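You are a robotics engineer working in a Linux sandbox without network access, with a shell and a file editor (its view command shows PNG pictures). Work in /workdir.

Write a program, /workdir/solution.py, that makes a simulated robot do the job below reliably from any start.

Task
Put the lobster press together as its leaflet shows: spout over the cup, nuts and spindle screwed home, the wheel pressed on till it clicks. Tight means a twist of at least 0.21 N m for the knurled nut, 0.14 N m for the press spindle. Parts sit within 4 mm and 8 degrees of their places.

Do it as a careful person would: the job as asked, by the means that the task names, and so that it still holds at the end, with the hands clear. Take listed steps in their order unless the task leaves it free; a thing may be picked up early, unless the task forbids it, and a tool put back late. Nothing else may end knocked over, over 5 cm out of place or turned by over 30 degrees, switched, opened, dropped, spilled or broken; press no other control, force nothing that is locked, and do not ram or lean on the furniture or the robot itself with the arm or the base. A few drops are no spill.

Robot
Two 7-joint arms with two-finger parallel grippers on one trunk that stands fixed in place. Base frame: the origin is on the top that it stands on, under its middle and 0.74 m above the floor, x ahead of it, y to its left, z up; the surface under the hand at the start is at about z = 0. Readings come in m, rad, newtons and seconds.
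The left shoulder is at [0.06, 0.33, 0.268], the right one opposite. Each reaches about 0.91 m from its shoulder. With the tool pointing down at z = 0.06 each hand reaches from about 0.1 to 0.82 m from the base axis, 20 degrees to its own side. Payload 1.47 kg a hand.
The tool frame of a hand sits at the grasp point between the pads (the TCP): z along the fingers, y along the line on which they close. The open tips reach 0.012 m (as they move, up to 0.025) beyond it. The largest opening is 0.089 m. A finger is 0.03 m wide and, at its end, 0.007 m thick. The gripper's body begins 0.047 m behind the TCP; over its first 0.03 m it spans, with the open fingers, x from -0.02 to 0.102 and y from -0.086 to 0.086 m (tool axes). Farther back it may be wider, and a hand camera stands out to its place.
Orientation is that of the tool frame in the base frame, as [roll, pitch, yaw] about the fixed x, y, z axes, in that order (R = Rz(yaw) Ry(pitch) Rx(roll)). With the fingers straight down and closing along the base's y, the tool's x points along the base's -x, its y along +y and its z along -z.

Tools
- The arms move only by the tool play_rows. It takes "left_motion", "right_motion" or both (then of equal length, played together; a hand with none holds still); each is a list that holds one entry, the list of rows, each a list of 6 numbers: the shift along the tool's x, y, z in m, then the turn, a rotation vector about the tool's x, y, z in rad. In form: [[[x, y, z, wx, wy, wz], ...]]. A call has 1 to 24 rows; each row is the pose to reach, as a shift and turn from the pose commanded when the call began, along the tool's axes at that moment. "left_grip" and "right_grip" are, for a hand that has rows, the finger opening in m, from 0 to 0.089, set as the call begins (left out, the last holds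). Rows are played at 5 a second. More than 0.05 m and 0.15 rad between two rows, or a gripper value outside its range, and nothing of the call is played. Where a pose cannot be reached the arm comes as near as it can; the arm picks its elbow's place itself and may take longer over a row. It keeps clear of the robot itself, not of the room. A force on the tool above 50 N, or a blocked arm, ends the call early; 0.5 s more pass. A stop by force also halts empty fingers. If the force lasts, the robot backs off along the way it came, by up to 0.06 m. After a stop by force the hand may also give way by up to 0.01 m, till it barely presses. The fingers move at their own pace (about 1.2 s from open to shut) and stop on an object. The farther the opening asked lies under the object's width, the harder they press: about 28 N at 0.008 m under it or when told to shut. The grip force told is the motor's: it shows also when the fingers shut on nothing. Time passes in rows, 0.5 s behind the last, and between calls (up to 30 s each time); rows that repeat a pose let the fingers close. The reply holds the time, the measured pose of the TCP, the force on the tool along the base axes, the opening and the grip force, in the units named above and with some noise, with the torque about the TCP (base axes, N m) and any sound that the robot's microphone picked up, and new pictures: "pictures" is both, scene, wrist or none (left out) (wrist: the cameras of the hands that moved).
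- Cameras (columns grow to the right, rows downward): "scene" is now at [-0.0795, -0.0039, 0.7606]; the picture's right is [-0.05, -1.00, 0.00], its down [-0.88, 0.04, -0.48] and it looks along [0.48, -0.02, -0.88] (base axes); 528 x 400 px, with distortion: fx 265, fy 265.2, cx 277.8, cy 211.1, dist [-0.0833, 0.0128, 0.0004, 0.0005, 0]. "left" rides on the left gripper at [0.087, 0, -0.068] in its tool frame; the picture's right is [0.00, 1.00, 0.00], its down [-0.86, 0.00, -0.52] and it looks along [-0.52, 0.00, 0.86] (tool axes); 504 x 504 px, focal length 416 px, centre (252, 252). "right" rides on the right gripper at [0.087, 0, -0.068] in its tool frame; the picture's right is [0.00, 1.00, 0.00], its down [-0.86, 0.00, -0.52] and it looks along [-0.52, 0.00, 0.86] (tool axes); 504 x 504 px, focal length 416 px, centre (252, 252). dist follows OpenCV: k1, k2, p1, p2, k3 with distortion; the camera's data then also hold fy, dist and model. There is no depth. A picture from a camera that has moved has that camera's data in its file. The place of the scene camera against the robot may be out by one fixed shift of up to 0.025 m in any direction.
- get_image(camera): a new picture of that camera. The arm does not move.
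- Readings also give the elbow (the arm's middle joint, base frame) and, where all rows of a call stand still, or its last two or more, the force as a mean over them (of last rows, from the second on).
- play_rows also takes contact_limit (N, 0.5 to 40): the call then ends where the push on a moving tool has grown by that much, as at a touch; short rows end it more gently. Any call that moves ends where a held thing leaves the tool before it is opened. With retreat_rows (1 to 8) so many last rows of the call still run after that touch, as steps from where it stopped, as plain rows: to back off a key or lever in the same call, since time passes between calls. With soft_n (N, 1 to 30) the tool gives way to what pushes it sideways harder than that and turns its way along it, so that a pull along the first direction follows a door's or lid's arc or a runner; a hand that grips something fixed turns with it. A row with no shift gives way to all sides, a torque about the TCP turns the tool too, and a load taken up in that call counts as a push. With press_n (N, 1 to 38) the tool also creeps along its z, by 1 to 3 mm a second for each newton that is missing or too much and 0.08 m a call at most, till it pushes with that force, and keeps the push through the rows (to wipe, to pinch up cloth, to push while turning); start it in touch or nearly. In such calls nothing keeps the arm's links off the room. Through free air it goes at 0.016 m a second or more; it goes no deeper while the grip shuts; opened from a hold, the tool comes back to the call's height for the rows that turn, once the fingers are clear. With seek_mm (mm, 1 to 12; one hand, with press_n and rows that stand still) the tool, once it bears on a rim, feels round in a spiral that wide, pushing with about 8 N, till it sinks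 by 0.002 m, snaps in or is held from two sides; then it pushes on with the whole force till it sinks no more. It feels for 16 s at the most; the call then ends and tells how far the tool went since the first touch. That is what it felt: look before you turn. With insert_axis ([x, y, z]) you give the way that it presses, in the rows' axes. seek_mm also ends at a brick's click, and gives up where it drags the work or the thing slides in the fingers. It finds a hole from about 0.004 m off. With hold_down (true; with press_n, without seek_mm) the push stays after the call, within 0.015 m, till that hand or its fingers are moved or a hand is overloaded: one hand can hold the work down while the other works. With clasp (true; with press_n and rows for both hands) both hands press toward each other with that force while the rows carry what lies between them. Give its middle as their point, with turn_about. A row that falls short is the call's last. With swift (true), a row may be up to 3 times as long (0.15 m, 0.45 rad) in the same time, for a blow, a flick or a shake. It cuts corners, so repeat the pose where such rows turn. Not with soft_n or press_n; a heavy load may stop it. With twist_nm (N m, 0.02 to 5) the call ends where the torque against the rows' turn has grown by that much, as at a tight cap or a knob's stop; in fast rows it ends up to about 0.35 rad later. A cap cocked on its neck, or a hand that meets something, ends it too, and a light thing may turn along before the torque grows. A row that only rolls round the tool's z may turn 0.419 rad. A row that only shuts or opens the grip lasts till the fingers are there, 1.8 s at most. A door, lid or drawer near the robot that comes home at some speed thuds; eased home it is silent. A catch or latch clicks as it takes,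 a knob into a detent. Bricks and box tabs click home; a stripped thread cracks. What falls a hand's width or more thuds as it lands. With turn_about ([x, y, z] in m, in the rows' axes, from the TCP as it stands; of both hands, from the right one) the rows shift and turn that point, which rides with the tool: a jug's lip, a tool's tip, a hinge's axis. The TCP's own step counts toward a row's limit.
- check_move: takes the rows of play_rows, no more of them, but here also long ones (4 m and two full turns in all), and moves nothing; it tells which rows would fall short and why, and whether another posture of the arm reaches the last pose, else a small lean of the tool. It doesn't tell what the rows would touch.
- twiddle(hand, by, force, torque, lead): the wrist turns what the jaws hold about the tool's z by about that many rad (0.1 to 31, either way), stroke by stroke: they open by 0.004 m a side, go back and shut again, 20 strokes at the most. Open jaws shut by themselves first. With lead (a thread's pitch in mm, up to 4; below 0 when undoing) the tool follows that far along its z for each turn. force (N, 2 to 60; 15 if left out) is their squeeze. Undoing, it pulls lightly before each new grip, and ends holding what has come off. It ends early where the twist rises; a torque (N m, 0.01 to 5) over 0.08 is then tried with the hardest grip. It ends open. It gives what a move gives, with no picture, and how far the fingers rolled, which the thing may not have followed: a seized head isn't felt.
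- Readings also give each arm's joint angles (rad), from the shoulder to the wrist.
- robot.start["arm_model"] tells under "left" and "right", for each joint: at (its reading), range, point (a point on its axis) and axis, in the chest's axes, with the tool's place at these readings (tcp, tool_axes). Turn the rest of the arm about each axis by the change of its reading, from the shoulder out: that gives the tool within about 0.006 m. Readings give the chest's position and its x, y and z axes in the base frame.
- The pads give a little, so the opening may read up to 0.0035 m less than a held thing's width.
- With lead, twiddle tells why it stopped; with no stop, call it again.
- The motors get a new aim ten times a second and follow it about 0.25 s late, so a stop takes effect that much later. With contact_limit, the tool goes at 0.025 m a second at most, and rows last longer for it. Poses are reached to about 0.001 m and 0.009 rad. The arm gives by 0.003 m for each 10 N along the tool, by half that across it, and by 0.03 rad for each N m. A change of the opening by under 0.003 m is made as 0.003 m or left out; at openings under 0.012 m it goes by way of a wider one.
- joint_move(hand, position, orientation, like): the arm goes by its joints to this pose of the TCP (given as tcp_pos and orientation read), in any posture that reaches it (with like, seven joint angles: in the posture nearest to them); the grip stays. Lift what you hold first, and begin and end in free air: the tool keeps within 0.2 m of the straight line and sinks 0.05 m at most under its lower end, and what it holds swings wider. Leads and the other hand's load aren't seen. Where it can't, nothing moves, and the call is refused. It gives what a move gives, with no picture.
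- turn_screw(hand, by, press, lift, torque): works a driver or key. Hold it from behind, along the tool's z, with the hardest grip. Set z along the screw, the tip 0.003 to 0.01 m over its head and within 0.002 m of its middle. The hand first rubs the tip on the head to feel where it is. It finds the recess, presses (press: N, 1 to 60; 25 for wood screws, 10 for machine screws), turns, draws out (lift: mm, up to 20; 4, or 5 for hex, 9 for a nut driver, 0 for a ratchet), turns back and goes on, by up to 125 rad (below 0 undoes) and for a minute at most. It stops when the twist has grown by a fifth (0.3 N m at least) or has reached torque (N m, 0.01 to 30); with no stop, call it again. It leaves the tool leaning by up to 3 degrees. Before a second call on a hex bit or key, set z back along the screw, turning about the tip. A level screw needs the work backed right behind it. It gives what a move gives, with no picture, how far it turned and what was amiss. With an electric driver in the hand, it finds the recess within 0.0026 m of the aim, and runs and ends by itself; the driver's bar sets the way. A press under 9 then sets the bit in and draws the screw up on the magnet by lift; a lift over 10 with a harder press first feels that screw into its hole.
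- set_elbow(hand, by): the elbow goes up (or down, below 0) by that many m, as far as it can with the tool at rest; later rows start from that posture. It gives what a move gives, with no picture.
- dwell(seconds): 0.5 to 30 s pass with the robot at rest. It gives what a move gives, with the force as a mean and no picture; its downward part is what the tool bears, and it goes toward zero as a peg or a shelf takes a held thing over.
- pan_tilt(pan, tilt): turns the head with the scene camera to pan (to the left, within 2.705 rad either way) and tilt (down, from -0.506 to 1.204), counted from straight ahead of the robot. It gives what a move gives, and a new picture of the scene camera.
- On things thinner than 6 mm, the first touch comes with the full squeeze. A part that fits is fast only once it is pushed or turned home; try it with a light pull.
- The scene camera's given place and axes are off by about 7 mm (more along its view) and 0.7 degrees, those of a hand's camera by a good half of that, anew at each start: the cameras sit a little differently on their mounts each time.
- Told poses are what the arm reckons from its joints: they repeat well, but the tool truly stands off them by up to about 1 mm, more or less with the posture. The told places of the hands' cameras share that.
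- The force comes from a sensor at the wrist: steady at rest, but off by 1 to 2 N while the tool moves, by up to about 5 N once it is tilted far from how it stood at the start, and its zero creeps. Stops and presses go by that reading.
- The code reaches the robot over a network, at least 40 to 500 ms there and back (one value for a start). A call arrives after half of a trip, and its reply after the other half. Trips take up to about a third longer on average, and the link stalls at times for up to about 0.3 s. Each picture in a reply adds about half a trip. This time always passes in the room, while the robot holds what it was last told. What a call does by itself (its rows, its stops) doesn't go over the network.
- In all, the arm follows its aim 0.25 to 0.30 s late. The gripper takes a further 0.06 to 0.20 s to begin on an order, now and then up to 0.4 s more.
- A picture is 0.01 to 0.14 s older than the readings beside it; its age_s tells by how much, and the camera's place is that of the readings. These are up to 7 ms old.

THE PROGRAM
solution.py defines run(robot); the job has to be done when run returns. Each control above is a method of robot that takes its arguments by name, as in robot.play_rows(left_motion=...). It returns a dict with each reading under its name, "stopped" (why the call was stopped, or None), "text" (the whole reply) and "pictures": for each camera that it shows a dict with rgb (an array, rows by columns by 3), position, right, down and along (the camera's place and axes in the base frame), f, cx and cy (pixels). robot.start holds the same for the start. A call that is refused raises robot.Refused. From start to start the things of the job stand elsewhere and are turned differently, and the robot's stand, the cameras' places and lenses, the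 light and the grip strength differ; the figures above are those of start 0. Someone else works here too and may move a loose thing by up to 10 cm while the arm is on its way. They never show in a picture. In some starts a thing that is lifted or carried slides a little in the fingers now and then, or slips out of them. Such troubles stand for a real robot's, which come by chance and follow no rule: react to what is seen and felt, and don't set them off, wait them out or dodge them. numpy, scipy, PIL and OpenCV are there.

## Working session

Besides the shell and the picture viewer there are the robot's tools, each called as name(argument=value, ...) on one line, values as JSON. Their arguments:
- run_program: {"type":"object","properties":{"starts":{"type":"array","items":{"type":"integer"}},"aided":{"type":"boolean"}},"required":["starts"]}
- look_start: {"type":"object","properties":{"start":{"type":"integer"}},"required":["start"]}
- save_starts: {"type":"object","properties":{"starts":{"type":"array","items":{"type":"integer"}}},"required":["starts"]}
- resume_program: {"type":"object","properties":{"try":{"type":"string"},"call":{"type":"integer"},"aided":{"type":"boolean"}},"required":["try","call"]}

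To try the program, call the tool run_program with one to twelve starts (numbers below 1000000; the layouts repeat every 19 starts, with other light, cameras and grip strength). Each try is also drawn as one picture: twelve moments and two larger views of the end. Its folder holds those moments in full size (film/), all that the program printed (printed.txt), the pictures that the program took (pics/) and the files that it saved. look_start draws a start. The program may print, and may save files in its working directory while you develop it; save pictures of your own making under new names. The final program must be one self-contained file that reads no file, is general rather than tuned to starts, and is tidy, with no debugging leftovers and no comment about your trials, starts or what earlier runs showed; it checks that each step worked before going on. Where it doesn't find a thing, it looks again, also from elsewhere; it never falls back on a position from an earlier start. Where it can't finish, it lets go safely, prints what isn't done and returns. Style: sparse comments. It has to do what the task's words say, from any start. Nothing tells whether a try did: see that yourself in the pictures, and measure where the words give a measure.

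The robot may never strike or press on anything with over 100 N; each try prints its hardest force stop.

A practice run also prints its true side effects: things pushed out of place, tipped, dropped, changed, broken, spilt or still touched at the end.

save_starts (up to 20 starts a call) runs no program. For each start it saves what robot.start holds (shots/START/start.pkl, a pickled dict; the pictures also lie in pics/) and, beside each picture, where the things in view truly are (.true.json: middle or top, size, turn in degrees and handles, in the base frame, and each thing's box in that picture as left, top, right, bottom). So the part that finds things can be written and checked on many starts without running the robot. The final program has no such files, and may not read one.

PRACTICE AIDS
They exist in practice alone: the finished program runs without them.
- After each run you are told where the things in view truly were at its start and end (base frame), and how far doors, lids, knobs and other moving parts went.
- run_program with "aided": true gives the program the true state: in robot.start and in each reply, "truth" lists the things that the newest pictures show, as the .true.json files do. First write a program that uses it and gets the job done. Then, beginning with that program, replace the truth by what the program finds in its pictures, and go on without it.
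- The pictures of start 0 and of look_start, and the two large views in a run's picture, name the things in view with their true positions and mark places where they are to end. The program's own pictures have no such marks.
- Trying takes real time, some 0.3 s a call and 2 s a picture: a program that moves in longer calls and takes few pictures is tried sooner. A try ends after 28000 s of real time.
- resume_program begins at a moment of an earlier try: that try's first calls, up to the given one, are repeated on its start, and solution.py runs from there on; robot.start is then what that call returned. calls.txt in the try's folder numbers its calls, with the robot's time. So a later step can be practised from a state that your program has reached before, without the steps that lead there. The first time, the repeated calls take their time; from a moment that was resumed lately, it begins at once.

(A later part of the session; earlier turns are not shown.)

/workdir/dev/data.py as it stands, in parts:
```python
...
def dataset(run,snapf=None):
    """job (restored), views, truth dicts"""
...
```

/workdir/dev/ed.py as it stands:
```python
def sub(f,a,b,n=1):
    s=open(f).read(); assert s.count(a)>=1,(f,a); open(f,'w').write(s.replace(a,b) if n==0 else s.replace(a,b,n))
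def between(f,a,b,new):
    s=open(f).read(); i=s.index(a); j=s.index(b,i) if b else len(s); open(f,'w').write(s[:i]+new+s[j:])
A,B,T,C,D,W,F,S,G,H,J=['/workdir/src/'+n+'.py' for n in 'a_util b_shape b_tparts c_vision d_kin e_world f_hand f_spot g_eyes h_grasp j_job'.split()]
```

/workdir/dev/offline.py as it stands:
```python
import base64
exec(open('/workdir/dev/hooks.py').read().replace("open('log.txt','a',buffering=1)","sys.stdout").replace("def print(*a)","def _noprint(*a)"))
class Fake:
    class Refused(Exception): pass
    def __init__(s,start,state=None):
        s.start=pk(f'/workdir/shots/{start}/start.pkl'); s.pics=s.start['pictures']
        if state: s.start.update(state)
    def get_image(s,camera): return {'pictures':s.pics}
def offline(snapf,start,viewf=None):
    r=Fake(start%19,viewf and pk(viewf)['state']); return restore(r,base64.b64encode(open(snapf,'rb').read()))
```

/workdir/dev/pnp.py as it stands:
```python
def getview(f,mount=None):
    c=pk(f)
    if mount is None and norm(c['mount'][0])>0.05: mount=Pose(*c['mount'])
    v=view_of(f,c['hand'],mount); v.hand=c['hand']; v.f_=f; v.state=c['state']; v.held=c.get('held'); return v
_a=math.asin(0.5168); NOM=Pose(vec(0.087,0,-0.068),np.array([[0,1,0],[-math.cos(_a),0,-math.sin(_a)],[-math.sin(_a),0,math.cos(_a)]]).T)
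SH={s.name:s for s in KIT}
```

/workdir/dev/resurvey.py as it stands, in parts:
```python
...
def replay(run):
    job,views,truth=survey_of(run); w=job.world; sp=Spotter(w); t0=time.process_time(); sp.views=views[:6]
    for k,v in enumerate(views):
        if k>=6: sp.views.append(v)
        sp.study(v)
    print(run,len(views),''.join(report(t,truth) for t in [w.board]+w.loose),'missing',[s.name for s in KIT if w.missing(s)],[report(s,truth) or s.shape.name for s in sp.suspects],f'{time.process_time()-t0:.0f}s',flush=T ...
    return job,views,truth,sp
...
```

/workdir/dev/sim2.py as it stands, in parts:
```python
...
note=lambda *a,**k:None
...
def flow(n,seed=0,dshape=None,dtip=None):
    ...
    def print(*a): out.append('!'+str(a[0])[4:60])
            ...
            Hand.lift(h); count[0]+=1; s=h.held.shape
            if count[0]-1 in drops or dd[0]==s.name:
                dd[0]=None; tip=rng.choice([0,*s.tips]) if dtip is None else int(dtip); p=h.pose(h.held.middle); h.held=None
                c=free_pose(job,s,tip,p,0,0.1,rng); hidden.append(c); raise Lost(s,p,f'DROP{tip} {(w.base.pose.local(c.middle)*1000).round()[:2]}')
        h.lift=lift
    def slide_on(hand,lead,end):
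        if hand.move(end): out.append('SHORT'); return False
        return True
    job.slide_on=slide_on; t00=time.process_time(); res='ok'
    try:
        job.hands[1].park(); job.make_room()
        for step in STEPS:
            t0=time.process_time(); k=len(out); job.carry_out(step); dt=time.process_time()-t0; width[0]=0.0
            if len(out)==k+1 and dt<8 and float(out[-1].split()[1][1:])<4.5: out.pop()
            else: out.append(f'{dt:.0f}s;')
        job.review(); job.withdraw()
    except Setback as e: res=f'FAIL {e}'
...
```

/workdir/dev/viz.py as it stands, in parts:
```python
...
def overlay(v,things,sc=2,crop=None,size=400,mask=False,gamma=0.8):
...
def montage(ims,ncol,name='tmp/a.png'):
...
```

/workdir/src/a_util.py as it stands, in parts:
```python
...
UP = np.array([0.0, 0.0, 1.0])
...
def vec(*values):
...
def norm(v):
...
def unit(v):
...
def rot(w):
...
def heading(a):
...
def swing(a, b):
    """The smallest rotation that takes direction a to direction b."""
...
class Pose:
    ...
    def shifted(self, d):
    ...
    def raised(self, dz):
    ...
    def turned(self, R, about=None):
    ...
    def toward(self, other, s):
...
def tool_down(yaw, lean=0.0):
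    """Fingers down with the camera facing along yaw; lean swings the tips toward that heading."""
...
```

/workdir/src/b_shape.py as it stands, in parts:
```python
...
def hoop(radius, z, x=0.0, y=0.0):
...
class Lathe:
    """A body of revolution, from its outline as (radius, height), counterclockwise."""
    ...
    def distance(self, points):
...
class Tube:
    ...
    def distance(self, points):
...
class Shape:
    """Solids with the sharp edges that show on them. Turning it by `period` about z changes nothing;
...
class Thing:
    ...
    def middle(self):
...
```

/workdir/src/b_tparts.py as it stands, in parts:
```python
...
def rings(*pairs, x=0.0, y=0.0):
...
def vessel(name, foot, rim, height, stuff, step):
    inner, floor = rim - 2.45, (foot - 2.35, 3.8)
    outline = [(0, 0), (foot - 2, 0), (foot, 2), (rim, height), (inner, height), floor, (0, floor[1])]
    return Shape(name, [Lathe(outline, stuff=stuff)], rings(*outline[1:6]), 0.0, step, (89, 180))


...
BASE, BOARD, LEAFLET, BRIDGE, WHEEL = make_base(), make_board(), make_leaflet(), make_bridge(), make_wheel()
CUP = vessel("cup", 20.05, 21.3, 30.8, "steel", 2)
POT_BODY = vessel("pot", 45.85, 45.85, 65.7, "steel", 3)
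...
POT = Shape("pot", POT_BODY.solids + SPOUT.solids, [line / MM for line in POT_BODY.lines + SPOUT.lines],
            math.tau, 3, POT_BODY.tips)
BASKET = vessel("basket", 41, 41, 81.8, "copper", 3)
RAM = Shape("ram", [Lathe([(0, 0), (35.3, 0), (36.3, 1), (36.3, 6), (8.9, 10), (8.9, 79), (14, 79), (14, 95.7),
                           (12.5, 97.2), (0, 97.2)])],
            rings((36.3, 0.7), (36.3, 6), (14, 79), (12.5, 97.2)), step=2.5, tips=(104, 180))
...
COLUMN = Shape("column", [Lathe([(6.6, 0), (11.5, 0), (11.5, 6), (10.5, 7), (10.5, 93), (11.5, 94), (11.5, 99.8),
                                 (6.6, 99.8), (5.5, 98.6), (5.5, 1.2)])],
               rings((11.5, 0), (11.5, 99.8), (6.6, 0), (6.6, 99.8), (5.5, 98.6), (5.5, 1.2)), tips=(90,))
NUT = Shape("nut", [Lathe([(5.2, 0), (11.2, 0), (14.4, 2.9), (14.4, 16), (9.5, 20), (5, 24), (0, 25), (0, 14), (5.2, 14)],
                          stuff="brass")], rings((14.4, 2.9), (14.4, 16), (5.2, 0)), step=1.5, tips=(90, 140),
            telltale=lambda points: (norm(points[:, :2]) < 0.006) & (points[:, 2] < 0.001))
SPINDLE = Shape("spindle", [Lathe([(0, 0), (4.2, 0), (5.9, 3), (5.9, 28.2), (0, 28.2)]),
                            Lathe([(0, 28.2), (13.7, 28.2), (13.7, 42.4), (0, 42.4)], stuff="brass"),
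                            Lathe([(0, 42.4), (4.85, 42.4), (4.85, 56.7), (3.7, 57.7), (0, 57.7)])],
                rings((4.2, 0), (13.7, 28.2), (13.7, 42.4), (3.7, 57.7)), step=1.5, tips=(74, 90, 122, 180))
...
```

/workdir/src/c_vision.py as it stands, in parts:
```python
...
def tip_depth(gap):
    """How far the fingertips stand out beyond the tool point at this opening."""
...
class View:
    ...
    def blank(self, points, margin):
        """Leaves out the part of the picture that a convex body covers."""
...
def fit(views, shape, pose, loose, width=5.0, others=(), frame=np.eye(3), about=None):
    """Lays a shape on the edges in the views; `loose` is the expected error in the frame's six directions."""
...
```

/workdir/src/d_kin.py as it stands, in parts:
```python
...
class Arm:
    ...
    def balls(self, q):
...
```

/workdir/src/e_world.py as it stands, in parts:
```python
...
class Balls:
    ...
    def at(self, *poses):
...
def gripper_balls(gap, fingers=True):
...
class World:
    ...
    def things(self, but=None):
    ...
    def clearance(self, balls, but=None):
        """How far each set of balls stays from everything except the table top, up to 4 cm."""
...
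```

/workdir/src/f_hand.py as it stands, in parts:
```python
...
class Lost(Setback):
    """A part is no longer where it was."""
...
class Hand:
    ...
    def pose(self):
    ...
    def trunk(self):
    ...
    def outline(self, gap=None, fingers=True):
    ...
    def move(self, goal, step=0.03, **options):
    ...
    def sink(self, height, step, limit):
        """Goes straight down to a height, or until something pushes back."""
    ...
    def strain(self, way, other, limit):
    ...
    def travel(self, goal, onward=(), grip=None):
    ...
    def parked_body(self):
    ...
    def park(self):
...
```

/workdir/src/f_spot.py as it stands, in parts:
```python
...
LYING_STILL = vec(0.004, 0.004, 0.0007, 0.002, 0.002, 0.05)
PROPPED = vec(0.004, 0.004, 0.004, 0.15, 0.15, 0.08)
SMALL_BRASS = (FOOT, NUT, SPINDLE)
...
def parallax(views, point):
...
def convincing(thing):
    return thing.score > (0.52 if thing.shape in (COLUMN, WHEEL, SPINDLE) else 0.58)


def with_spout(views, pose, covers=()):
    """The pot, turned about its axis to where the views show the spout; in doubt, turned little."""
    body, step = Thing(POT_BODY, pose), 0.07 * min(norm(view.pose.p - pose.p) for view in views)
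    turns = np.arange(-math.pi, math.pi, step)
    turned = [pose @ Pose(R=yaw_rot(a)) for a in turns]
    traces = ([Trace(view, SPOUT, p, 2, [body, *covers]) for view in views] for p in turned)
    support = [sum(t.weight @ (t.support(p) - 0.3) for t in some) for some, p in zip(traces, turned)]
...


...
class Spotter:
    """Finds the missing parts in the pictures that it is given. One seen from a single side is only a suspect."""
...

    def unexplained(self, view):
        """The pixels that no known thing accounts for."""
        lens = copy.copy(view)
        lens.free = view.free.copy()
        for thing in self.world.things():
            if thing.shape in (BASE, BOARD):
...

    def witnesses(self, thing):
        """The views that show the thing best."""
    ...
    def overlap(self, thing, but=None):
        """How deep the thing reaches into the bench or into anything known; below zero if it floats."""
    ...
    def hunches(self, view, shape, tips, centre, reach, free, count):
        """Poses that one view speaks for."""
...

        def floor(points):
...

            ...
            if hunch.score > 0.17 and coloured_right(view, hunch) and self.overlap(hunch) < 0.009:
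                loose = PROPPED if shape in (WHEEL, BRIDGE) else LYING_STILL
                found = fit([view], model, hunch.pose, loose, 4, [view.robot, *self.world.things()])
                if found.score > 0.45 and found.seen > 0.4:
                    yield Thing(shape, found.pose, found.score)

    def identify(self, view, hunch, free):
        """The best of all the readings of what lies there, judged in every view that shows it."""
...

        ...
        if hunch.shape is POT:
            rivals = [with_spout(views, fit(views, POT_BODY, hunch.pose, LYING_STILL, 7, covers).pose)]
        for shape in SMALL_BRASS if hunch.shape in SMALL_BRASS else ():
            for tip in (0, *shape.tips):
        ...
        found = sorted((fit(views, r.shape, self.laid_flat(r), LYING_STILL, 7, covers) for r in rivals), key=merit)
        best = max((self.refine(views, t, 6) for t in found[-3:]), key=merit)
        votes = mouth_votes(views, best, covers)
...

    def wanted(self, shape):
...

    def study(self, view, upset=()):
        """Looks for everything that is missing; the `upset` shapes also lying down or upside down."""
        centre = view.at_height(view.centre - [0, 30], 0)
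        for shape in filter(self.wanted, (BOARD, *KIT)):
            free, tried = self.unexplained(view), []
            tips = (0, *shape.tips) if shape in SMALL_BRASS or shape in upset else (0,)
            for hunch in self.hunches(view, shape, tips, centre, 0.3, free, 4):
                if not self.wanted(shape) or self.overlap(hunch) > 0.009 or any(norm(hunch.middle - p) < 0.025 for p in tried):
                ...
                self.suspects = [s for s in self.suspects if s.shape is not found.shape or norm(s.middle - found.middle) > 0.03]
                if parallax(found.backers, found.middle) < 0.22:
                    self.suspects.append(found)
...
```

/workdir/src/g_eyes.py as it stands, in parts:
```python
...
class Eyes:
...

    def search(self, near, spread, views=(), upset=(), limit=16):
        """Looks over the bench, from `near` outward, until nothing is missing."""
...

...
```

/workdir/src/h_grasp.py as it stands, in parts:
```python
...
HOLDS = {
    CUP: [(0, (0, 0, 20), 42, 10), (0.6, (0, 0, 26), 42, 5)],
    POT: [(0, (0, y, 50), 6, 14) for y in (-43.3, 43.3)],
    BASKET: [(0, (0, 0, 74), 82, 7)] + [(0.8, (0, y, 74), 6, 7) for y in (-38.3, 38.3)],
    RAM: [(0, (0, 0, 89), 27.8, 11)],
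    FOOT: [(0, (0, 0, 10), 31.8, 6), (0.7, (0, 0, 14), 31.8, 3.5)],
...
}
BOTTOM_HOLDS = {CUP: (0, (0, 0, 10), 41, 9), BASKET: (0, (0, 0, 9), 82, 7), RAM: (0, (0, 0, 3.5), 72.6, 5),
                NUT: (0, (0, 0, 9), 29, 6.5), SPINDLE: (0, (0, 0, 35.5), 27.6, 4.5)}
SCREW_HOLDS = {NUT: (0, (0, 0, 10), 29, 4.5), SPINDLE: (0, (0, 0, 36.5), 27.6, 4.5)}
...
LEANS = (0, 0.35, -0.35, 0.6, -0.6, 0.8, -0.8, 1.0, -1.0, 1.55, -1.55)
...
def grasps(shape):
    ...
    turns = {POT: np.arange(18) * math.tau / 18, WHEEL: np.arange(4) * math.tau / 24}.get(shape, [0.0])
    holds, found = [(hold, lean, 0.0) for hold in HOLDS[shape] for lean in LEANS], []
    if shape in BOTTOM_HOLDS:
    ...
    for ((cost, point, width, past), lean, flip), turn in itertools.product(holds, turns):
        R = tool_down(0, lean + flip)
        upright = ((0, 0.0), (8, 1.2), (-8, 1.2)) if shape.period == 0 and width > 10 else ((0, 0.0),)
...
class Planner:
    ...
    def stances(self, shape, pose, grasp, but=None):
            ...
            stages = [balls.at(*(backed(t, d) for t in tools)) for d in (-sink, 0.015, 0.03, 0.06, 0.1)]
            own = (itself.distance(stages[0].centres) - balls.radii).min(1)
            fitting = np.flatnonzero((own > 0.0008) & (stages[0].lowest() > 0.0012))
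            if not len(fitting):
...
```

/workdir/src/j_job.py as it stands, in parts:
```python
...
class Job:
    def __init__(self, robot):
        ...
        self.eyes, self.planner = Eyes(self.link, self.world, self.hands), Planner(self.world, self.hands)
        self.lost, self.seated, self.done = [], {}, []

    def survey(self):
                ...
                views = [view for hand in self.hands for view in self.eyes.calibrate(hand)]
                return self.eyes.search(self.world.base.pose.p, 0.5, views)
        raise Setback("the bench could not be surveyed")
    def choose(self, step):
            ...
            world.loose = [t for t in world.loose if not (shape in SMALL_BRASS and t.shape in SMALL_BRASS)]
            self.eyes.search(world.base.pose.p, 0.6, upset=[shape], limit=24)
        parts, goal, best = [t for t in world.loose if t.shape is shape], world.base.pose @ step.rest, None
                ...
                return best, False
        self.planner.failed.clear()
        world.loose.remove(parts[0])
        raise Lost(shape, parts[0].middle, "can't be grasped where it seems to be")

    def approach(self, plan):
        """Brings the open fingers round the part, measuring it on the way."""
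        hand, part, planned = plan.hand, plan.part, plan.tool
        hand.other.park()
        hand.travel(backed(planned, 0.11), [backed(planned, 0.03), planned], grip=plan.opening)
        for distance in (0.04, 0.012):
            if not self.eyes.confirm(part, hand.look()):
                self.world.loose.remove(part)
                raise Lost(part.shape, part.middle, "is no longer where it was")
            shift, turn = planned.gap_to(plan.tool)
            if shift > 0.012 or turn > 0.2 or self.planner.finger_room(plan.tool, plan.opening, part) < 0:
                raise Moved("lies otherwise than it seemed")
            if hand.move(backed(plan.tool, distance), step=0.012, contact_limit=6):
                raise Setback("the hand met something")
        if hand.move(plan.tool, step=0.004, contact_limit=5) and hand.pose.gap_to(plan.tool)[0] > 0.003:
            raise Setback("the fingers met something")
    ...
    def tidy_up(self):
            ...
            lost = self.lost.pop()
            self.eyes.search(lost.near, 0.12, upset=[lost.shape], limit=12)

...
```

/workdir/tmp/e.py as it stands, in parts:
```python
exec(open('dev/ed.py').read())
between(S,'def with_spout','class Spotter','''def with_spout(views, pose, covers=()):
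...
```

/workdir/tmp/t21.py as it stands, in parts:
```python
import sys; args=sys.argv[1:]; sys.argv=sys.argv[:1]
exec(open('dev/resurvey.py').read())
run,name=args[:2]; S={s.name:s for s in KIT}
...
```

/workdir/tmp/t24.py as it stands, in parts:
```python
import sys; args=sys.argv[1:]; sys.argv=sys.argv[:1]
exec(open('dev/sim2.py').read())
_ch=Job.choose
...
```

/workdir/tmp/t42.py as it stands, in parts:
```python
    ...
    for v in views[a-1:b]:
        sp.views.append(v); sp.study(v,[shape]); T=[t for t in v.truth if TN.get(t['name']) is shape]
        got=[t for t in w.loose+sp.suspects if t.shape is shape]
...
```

```bash
cd /workdir && python - <<'E'
exec(open('dev/ed.py').read())
sub(T,'''    return Shape(name, [Lathe(outline, stuff=stuff)], rings(*outline[1:6]), 0.0, step, (89, 180))''',
'''    return Shape(name, [Lathe(outline, stuff=stuff)], rings(*outline[1 if stuff == "copper" else 2:6]), 0.0, step, (89, 180))''')
sub(S,"(COLUMN, WHEEL, SPINDLE) else 0.58","(COLUMN, WHEEL, SPINDLE, POT) else 0.58")
sub(S,'''def with_spout(''','''def askew(thing):
    """Whether it stands at an angle at which only something else can keep it."""
    return min(abs(math.radians(tip) - thing.tilt) for tip in (0, *thing.shape.tips)) > 0.25


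def with_spout(''')
sub(S,'''                loose = PROPPED if shape in (WHEEL, BRIDGE) else LYING_STILL
''','''                loose = PROPPED if shape in (WHEEL, BRIDGE) or askew(hunch) else LYING_STILL
''')
sub(S,'''            rivals = [with_spout(views, fit(views, POT_BODY, hunch.pose, LYING_STILL, 7, covers).pose)]
''','''            rivals = [with_spout(views, fit(views, POT_BODY, hunch.pose, PROPPED if askew(hunch) else LYING_STILL, 7, covers).pose)]
''')
sub(S,'''for t in found[-3:]), key=merit)''','''for t in found[-3:] + rivals[:askew(hunch)]), key=merit)''')
sub(S,'''    def study(self, view, upset=()):
        """Looks for everything that is missing; the `upset` shapes also lying down or upside down."""''','''    def study(self, view, upset):
        """Looks for everything that is missing; `upset` tells for some shapes how far they may be tipped."""''')
sub(S,'''            tips = (0, *shape.tips) if shape in SMALL_BRASS or shape in upset else (0,)
''','''            tips = (0, *shape.tips) if shape in SMALL_BRASS else (0, *upset.get(shape, ()))
''')
sub(G,"def search(self, near, spread, views=(), upset=(), limit=16):","def search(self, near, spread, upset, views=(), limit=16):")
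sub(J,"self.eyes.search(self.world.base.pose.p, 0.5, views)","self.eyes.search(self.world.base.pose.p, 0.5, {}, views)")
sub(J,"self.eyes.search(world.base.pose.p, 0.6, upset=[shape], limit=24)","self.eyes.search(world.base.pose.p, 0.6, {shape: (*shape.tips, 22, 45, 67, 112, 135)}, limit=24)")
sub(J,"self.eyes.search(lost.near, 0.12, upset=[lost.shape], limit=12)","self.eyes.search(lost.near, 0.12, {lost.shape: lost.shape.tips}, limit=12)")
sub('dev/resurvey.py',"sp.study(v)","sp.study(v,{})")
sub('tmp/t42.py',"sp.study(v,[shape])","sp.study(v,{shape:(*shape.tips,*eval(sys.argv[1]))})")
E
python tmp/t42.py 30,60,120,150 | sed 's/np.float64//g; s/array//g' | cut -c1-150
```

```text
029_start3 24 [([0.382, -0.08, 0.049], 44)] [(([380., -81.,  50.]), 45, (0.74), False), (([ 25., 147.,  51.]), 35, (0.57), False), (([ 78., 179.,  59.
029_start3 25 [([0.382, -0.08, 0.049], 44)] [(([380., -81.,  50.]), 45, (0.74), False), (([ 25., 147.,  51.]), 35, (0.57), False), (([ 78., 179.,  59.
029_start3 26 [([0.382, -0.08, 0.049], 44)] [(([380., -81.,  50.]), 45, (0.74), False), (([ 25., 147.,  51.]), 35, (0.57), False), (([ 78., 179.,  59.
029_start3 27 [([0.382, -0.08, 0.049], 44)] [(([380., -81.,  50.]), 45, (0.74), False), (([ 25., 147.,  51.]), 35, (0.57), False), (([ 78., 179.,  59.
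029_start3 28 [([0.382, -0.08, 0.049], 44)] [(([380., -81.,  50.]), 45, (0.74), False), (([ 25., 147.,  51.]), 35, (0.57), False), (([ 78., 179.,  59.
029_start3 29 [([0.382, -0.08, 0.049], 44)] [(([380., -81.,  50.]), 45, (0.74), False), (([ 25., 147.,  51.]), 35, (0.57), False), (([ 78., 179.,  59.
029_start3 30 [([0.382, -0.08, 0.049], 44)] [(([380., -81.,  50.]), 45, (0.74), False), (([ 25., 147.,  51.]), 35, (0.57), False), (([ 78., 179.,  59.
029_start3 31 [([0.382, -0.08, 0.049], 44)] [(([380., -81.,  50.]), 45, (0.74), False), (([ 25., 147.,  51.]), 35, (0.57), False), (([ 78., 179.,  59.
cpu 48.043364314
029_start6 36 [([0.496, -0.063, 0.047], 45)] [(([ 83., 231.,  46.]), 32, (0.65), False), (([ 88., 140.,  49.]), 32, (0.6), False), (([ 84., 190.,  46.
029_start6 37 [([0.496, -0.063, 0.047], 45)] [(([ 83., 231.,  46.]), 32, (0.65), False), (([ 88., 140.,  49.]), 32, (0.6), False), (([ 84., 190.,  46.
029_start6 38 [([0.496, -0.063, 0.047], 45)] [(([ 83., 231.,  46.]), 32, (0.65), False), (([ 88., 140.,  49.]), 32, (0.6), False), (([ 84., 190.,  46.
029_start6 39 [([0.496, -0.063, 0.047], 45)] [(([ 83., 231.,  46.]), 32, (0.65), False), (([ 88., 140.,  49.]), 32, (0.6), False), (([ 84., 190.,  46.
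029_start6 40 [([0.496, -0.063, 0.047], 45)] [(([ 83., 231.,  46.]), 32, (0.65), False), (([ 88., 140.,  49.]), 32, (0.6), False), (([ 84., 190.,  46.
029_start6 41 [([0.496, -0.063, 0.047], 45)] [(([ 83., 231.,  46.]), 32, (0.65), False), (([ 88., 140.,  49.]), 32, (0.6), False), (([ 84., 190.,  46.
029_start6 42 [([0.496, -0.063, 0.047], 45)] [(([ 83., 231.,  46.]), 32, (0.65), False), (([ 88., 140.,  49.]), 32, (0.6), False), (([ 84., 190.,  46.
029_start6 43 [([0.496, -0.063, 0.047], 45)] [(([ 83., 231.,  46.]), 32, (0.65), False), (([ 88., 140.,  49.]), 32, (0.6), False), (([ 84., 190.,  46.
cpu 48.606096810000004
029_start14 12 [([0.443, 0.39, 0.054], 90)] [(([439., 387.,  56.]), 87, (0.65), False)]
029_start14 13 [([0.443, 0.391, 0.053], 90)] [(([439., 387.,  56.]), 87, (0.65), False)]
029_start14 14 [([0.443, 0.391, 0.053], 90)] [(([439., 387.,  56.]), 87, (0.65), False)]
029_start14 15 [([0.443, 0.391, 0.053], 90)] [(([439., 387.,  56.]), 87, (0.65), False)]
029_start14 16 [([0.443, 0.391, 0.053], 90)] [(([439., 387.,  56.]), 87, (0.65), False)]
029_start14 17 [([0.443, 0.391, 0.053], 90)] [(([439., 387.,  56.]), 87, (0.65), False), (([ 36., 644.,  51.]), 65, (0.63), False), (([149., 682.,  56
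029_start14 18 [([0.443, 0.391, 0.053], 90)] [(([439., 387.,  56.]), 87, (0.65), False), (([ 36., 644.,  51.]), 65, (0.63), False), (([149., 682.,  56
029_start14 19 [([0.443, 0.391, 0.053], 90)] [(([439., 387.,  56.]), 87, (0.65), False), (([ 36., 644.,  51.]), 65, (0.63), False), (([149., 682.,  56
cpu 56.374887309
029_start10 51 [([0.283, 0.344, 0.016], 180)] [(([282., 344.,  15.]), 180, (0.67), False)]
029_start10 52 [([0.283, 0.344, 0.016], 180)] [(([282., 344.,  15.]), 180, (0.67), True)]
cpu 6.357774841000008
```

```bash
cd /workdir && python - <<'E'
exec(open('dev/ed.py').read())
sub(S,'''    def unexplained(self, view):
        """The pixels that no known thing accounts for."""
        lens = copy.copy(view)
        lens.free = view.free.copy()
''','''    def unexplained(self, view, without_arms):
        """The pixels that no known thing accounts for."""
        lens = copy.copy(view)
        lens.free = view.free.copy()
        for centre, radius in zip(view.robot.centres[0], view.robot.radii) if without_arms else ():
            lens.blank(centre + hoop(radius, 0) @ swing(UP, unit(centre - view.pose.p)).T, 2)
''')
between(S,'''            free, tried = self.unexplained(view), []''','''                if parallax(found.backers''','''            free, tried = self.unexplained(view, shape in upset and shape not in SMALL_BRASS), []
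            tips = (0, *shape.tips) if shape in SMALL_BRASS else (0, *upset.get(shape, ()))
            earlier = [s for s in self.suspects if s.shape is shape and view in self.witnesses(s)]
            self.suspects = [s for s in self.suspects if s not in earlier]
            for hunch in itertools.chain(earlier, self.hunches(view, shape, tips, centre, 0.3, free, 4)):
                if not self.wanted(shape) or self.overlap(hunch) > 0.009 or any(norm(hunch.middle - p) < 0.025 for p in tried):
                    continue
                found = self.identify(view, hunch, free)
                if not convincing(found) or self.overlap(found) > 0.005 or not self.wanted(found.shape):
                    continue
                tried.append(found.middle)
                self.suspects = [s for s in self.suspects if s.shape is not found.shape or norm(s.middle - found.middle) > 0.03]
''')
E
python tmp/t42.py 30,60,120,150 | sed 's/np.float64//g; s/array//g' | cut -c1-150; wc -l tmp/sim2_b.txt
```

```text
029_start3 24 [([0.382, -0.08, 0.049], 44)] [(([380., -81.,  50.]), 45, (0.74), False), (([ 25., 147.,  51.]), 35, (0.57), False), (([ 78., 179.,  59.
029_start3 25 [([0.382, -0.08, 0.049], 44)] [(([380., -81.,  50.]), 45, (0.74), False)]
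029_start3 26 [([0.382, -0.08, 0.049], 44)] [(([381., -81.,  50.]), 44, (0.72), True)]
cpu 24.472544557
029_start6 36 [([0.496, -0.063, 0.047], 45)] [(([ 88., 140.,  49.]), 32, (0.6), False), (([ 84., 205.,  47.]), 32, (0.62), False)]
029_start6 37 [([0.496, -0.063, 0.047], 45)] [(([ 88., 140.,  49.]), 32, (0.6), False), (([ 84., 205.,  47.]), 32, (0.62), False)]
029_start6 38 [([0.496, -0.063, 0.047], 45)] [(([ 84., 205.,  47.]), 32, (0.62), False)]
029_start6 39 [([0.496, -0.063, 0.047], 45)] [(([ 84., 205.,  47.]), 32, (0.62), False)]
029_start6 40 [([0.496, -0.063, 0.047], 45)] [(([ 84., 205.,  47.]), 32, (0.62), False)]
029_start6 41 [([0.496, -0.063, 0.047], 45)] [(([ 84., 205.,  47.]), 32, (0.62), False)]
029_start6 42 [([0.496, -0.063, 0.047], 45)] [(([-55., 123.,  50.]), 126, (0.55), False)]
029_start6 43 [([0.496, -0.063, 0.047], 45)] [(([-55., 123.,  50.]), 126, (0.55), False)]
cpu 45.399789786
029_start14 12 [([0.443, 0.39, 0.054], 90)] [(([439., 387.,  56.]), 87, (0.65), False)]
029_start14 13 [([0.443, 0.391, 0.053], 90)] []
029_start14 14 [([0.443, 0.391, 0.053], 90)] []
029_start14 15 [([0.443, 0.391, 0.053], 90)] []
029_start14 16 [([0.443, 0.391, 0.053], 90)] []
029_start14 17 [([0.443, 0.391, 0.053], 90)] [(([ 36., 644.,  51.]), 65, (0.63), False), (([149., 682.,  56.]), 59, (0.62), False)]
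029_start14 18 [([0.443, 0.391, 0.053], 90)] [(([ 36., 644.,  51.]), 65, (0.63), False), (([149., 682.,  56.]), 59, (0.62), False)]
029_start14 19 [([0.443, 0.391, 0.053], 90)] [(([ 36., 644.,  51.]), 65, (0.63), False), (([149., 682.,  56.]), 59, (0.62), False), (([ 428., -476.,  
cpu 51.796529125000006
029_start10 51 [([0.283, 0.344, 0.016], 180)] [(([282., 344.,  15.]), 180, (0.67), False)]
029_start10 52 [([0.283, 0.344, 0.016], 180)] [(([282., 344.,  15.]), 180, (0.67), True)]
cpu 6.401313853000005
52 tmp/sim2_b.txt
```

```bash
cd /workdir && cat > tmp/t45.py <<'E'
exec(open('dev/data.py').read())
def log(*a): pass
ims=[]
for run,sn,n in (('029_start3','s097',24),('029_start6','s170',36),('029_start14','s034',17)):
    job,views,truth=dataset(run,f'runs/{run}/{sn}.pkl'); w=job.world
    w.loose=[t for t in w.loose if t.shape is not POT]; sp=Spotter(w); v=views[n-1]; sp.views.append(v); sp.study(v,{POT:(89,180,30,60,120,150)})
    print([(round(t.score,2),round(t.seen,2),round(t.evidence,1)) for t in sp.suspects]); ims.append(overlay(v,sp.suspects,sc=1))
montage(ims,3)
E
python tmp/t45.py
```

```text
[(np.float64(0.74), 1.0, np.float64(81.2)), (np.float64(0.57), 0.91, np.float64(21.7)), (np.float64(0.62), 1.0, np.float64(32.1)), (np.float64(0.63), 0.89, np.float64(29.8))]
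[(np.float64(0.6), 1.0, np.float64(25.8)), (np.float64(0.62), 1.0, np.float64(27.8))]
[(np.float64(0.63), 1.0, np.float64(36.7)), (np.float64(0.62), 1.0, np.float64(39.4))]
```

View /workdir/tmp/a.png

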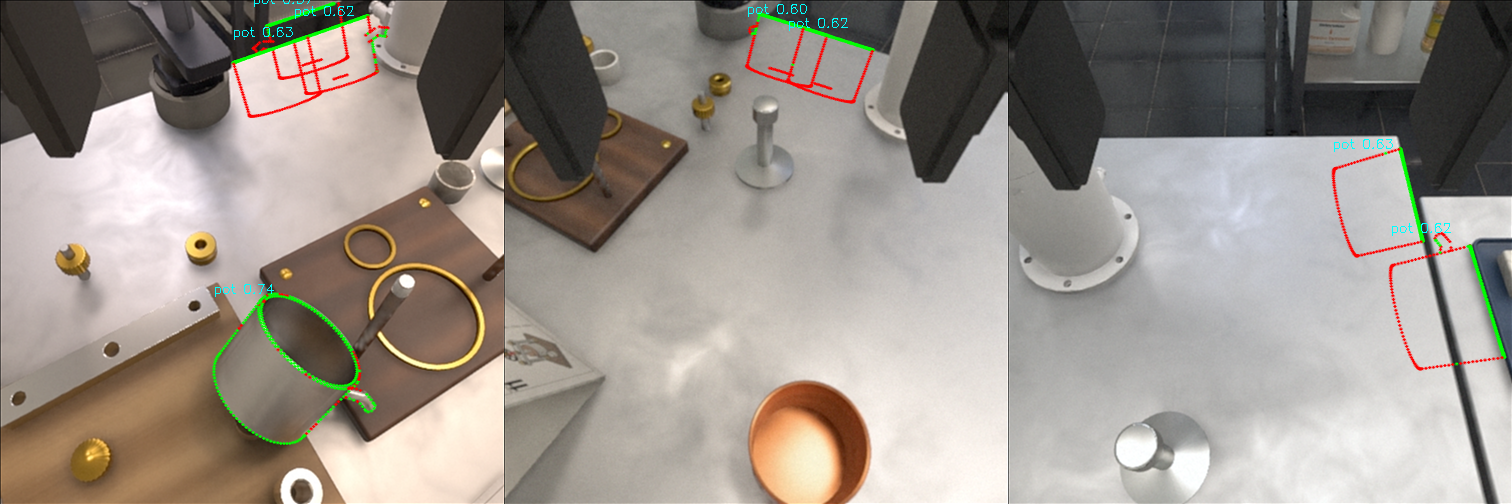

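```bash
cd /workdir && python - <<'E'
exec(open('dev/ed.py').read())
sub(S,'''                if found.score > 0.45 and found.seen > 0.4:
''','''                edge_on = shape in (POT, CUP, RAM) and abs(unit(view.pose.p - found.middle) @ found.pose.axis) < 0.12
                if found.score > 0.45 and found.seen > 0.4 and not edge_on:
''')
sub(S,"self.hunches(view, shape, tips, centre, 0.3, free, 4)):","self.hunches(view, shape, tips, centre, 0.3, free, 8 if shape in upset else 4)):")

# own-body check along the whole approach, spout hold, shoving
sub(H,'''            own = (itself.distance(stages[0].centres) - balls.radii).min(1)
''','''            own = np.min([(itself.distance(s.centres) - balls.radii).min(1) for s in stages[:4]], 0)
''')
sub(H,'''BOTTOM_HOLDS = {CUP: (0, (0, 0, 10), 41, 9), BASKET: (0, (0, 0, 9), 82, 7), RAM: (0, (0, 0, 3.5), 72.6, 5),
                NUT: (0, (0, 0, 9), 29, 6.5), SPINDLE: (0, (0, 0, 35.5), 27.6, 4.5)}''',
'''BOTTOM_HOLDS = {CUP: (0, (0, 0, 10), 41, 9), POT: (0, (62, 0, 46.5), 8.6, 6), BASKET: (0, (0, 0, 9), 82, 7),
                RAM: (0, (0, 0, 3.5), 72.6, 5), NUT: (0, (0, 0, 9), 29, 6.5), SPINDLE: (0, (0, 0, 35.5), 27.6, 4.5)}''')
between(H,"    holds, found = [(hold, lean, 0.0)","        R = tool_down(0, lean + flip)",'''    holds, found = list(itertools.product(HOLDS[shape], LEANS, [0.0], turns)), []
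    if shape in BOTTOM_HOLDS:
        holds += [(BOTTOM_HOLDS[shape], lean, math.pi, 0.0) for lean in LEANS[5:]]
    for (cost, point, width, past), lean, flip, turn in holds:
''')
open(H,'a').write('''
    def strokes(self, part):
        """(direction, height, length, outcome) of pushes that tip a part off its side, then of some that slide it."""
        body = Thing(POT_BODY if part.shape is POT else part.shape, part.pose)
        dots = body.pose(body.shape.skin)
        low, top, axis = dots[:, 2].min(), dots[:, 2].max(), unit(part.pose.axis * [1, 1, 0])
        for way in {POT: [-axis], BRIDGE: [-axis, axis]}.get(part.shape, []) if abs(part.pose.axis[2]) < 0.4 else ():
            edge = way * (dots @ way).max() + low * UP
            yield way, top - 0.16 * (top - low), 0.8 * (top - low), part.pose.turned(rot(np.cross(UP, way) * math.pi / 2), edge)
        slides = [Thing(part.shape, part.pose.shifted(0.06 * heading(a))) for a in np.arange(16) * math.pi / 8]
        trunks, others = self.hands[0].trunk() + self.hands[1].trunk(), [t for t in self.world.things(part) if t.shape is not BOARD]
        for slid in sorted(slides, key=lambda s: -min(t.distance(s.dots).min() for t in [trunks, *others])):
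            yield unit(slid.middle - part.middle), low + min(0.012, 0.35 * (top - low)), 0.06, slid.pose

    def shoving(self, part):
        """A hand and the two ends of its stroke, for a part that can't be grasped as it lies."""
        world, fist = self.world, gripper_balls(0.0)
        for way, height, length, outcome in self.strokes(part):
            swept = np.vstack([part.pose.toward(outcome, s)(part.shape.dots) for s in (0.3, 0.65, 1.0)]) + 0.004 * UP
            if np.isnan(world.floor(swept)).any() or min(t.distance(swept).min() for t in world.things(part)) < 0:
                continue
            centre = part.pose(vec(0, 0, part.shape.middle[2])) * [1, 1, 0] + height * UP
            for lean, turn in itertools.product((0, 0.4, -0.4), (0.5, -0.5, 0, 1)):
                R = tool_down(math.atan2(way[1], way[0]) + turn * math.pi, lean)
                end = Pose(centre + 0.015 * abs(lean) * UP - R[:, 2] * tip_depth(0), R)
                starts = (end.shifted(-back * way) for back in np.arange(0.01, 0.15, 0.004))
                start = next(s for s in starts if (part.distance(fist.at(s, s.raised(0.03)).centres) - fist.radii).min() > 0.003)
                end = start.shifted((length + 0.005) * way)
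                path = fist.at(start.raised(0.08), start.raised(0.04), start, start.toward(end, 0.5), end, end.raised(0.05))
                if world.clearance(path, part).min() > 0.002:
                    for hand in sorted(self.hands, key=lambda h: norm(centre - h.arm.foot)):
                        if hand.strain([start.raised(0.08), start, end, end.raised(0.06)], hand.other.parked_body(), 3.5) < 3.5:
                            return hand, start, end
        return None
''')
sub(J,'''        self.planner.failed.clear()
        world.loose.remove(parts[0])
        raise Lost(shape, parts[0].middle, "can't be grasped where it seems to be")
''','''        self.planner.failed.clear()
        part = parts[-1]
        if any(norm(part.middle - p) < 0.02 for p in self.awkward):
            self.shove(part)
        self.awkward.append(part.middle)
        world.loose.remove(part)
        raise Lost(shape, part.middle, "can't be grasped as it lies")

    def shove(self, part):
        hand, start, end = self.planner.shoving(part) or (None,) * 3
        if hand is not None:
            log("== shove", part.shape.name, hand.name, start.p, end.p, "#", _c[0])
            hand.other.park()
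            hand.travel(start.raised(0.08), [start, end], grip=0.0)
            if not hand.sink(start.p[2], 0.005, 5):
                hand.move(end, step=0.005, contact_limit=10)
                note(hand, "shoved", end)
            hand.move(hand.pose.raised(0.08), step=0.012)
''')
sub(J,"self.lost, self.seated, self.done = [], {}, []","self.lost, self.awkward, self.seated, self.done = [], [], {}, []")
sub('dev/sim2.py',"    job.slide_on=slide_on;","""    last=[None]; strokes=job.planner.strokes; shove=job.shove
    def strokes2(part):
        for s in strokes(part): last[0]=s; yield s
    job.planner.strokes=strokes2
    def shove2(part):
        n=stats['rows']; shove(part); ok=stats['rows']>n; out.append('SHOVE' if ok else 'NOSHOVE')
        if ok: part.pose=last[0][3]
    job.shove=shove2
    choose=job.choose
    def choose2(step):
        before=list(w.loose)
        try: return choose(step)
        except Lost: hidden.extend(t for t in before if t not in w.loose); raise
    job.choose=choose2
    job.slide_on=slide_on;""")
E
pkill -f sim2.py; (python dev/sim2.py 13.11 15.12 18.13 12.11 14.13 > tmp/s1.txt 2>&1 &); python dev/sim2.py 15.11 4.12 16.12 0.13 16.13 2>&1 | sed -E 's/^(.{40}).*(.{420})$/\1 ... \2/'; sleep 20;  sed -E 's/^(.{40}).*(.{420})$/\1 ... \2/' tmp/s1.txt
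```

```text
15 11 ok | pot l0.2 !pot: DROP89 [ 38. 184.]. pot l2.4 l1.2 !pot: is no longer where it was. pot l2.3 l0.8 !pot: DROP89 [100. 206.]. !pot: can't be grasped as it lies. SHOVE pot l0.6 l0.0 21s; bask l0.4 !basket: is no longer where it was. 0s; | cpu 38
4 12 FAIL the pot could not be put in place | pot l0.5 !pot: is no longer where it was. pot l0.4 !pot: DROP180 [ -9. 216.]. !pot: can't be grasped as it lies. SHOVE | cpu 30
16 12 FAIL the pot could not be put in place | pot l0.2 !pot: DROP180 [ 99. 158.]. !pot: can't be grasped as it lies. SHOVE | cpu 28
Traceback (most recent call last):
  File "/workdir/dev/sim2.py", line 81, in <module>
    a=a.split('.'); job=flow(int(a[0]),*map(int,a[1:2]),*a[2:])
                        ~~~~^^^^^^^^^^^^^^^^^^^^^^^^^^^^^^^^^^^
  File "/workdir/dev/sim2.py", line 72, in flow
    t0=time.process_time(); k=len(out); job.carry_out(step); dt=time.process_time()-t0; width[0]=0.0
                                        ~~~~~~~~~~~~~^^^^^^
  File "/workdir/src/j_job.py", line 348, in carry_out
    self.put(step)
    ~~~~~~~~^^^^^^
  File "/workdir/src/j_job.py", line 242, in put
    plan, direct = self.choose(step)
                   ~~~~~~~~~~~^^^^^^
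  File "/workdir/dev/sim2.py", line 65, in choose2
    try: return choose(step)
                ~~~~~~^^^^^^
  File "/workdir/src/j_job.py", line 78, in choose
    self.shove(part)
    ~~~~~~~~~~^^^^^^
  File "/workdir/dev/sim2.py", line 59, in shove2
    n=stats['rows']; shove(part); ok=stats['rows']>n; out.append('SHOVE' if ok else 'NOSHOVE')
                     ~~~~~^^^^^^
  File "/workdir/src/j_job.py", line 84, in shove
    hand, start, end = self.planner.shoving(part) or (None,) * 3
                       ~~~~~~~~~~~~~~~~~~~~^^^^^^
  File "/workdir/src/h_grasp.py", line 229, in shoving
    start = next(s for s in starts if (part.distance(fist.at(s, s.raised(0.03)).centres) - fist.radii).min() > 0.003)
StopIteration
13 11 FAIL the nut could not be put in place | bask l2.3 !basket: is no longer where it was. bask l2.4 6s; nut l0.2 !nut: is no longer where it was. nut l1.4 l0.4 !nut: DROP140 [-272. -351.]. nut l3.2 l0.6 11s; !nut: can't be grasped as it lies. NOSHOVE | cpu 115
```

```bash
cd /workdir && wc -l src/*.py && cat tmp/s1.txt | tail -30 && ps aux | grep python | head
```

```text
   107 src/a_util.py
   238 src/b_shape.py
    78 src/b_tparts.py
   240 src/c_vision.py
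    98 src/d_kin.py
    90 src/e_world.py
   350 src/f_hand.py
   206 src/f_spot.py
   286 src/g_eyes.py
   236 src/h_grasp.py
   394 src/j_job.py
  2323 total
13 11 FAIL the nut could not be put in place | bask l2.3 !basket: is no longer where it was. bask l2.4 6s; nut l0.2 !nut: is no longer where it was. nut l1.4 l0.4 !nut: DROP140 [-272. -351.]. nut l3.2 l0.6 11s; !nut: can't be grasped as it lies. NOSHOVE | cpu 115
agent     9838  0.0  0.0   4320  2644 ?        S    17:34   0:00 grep python
```

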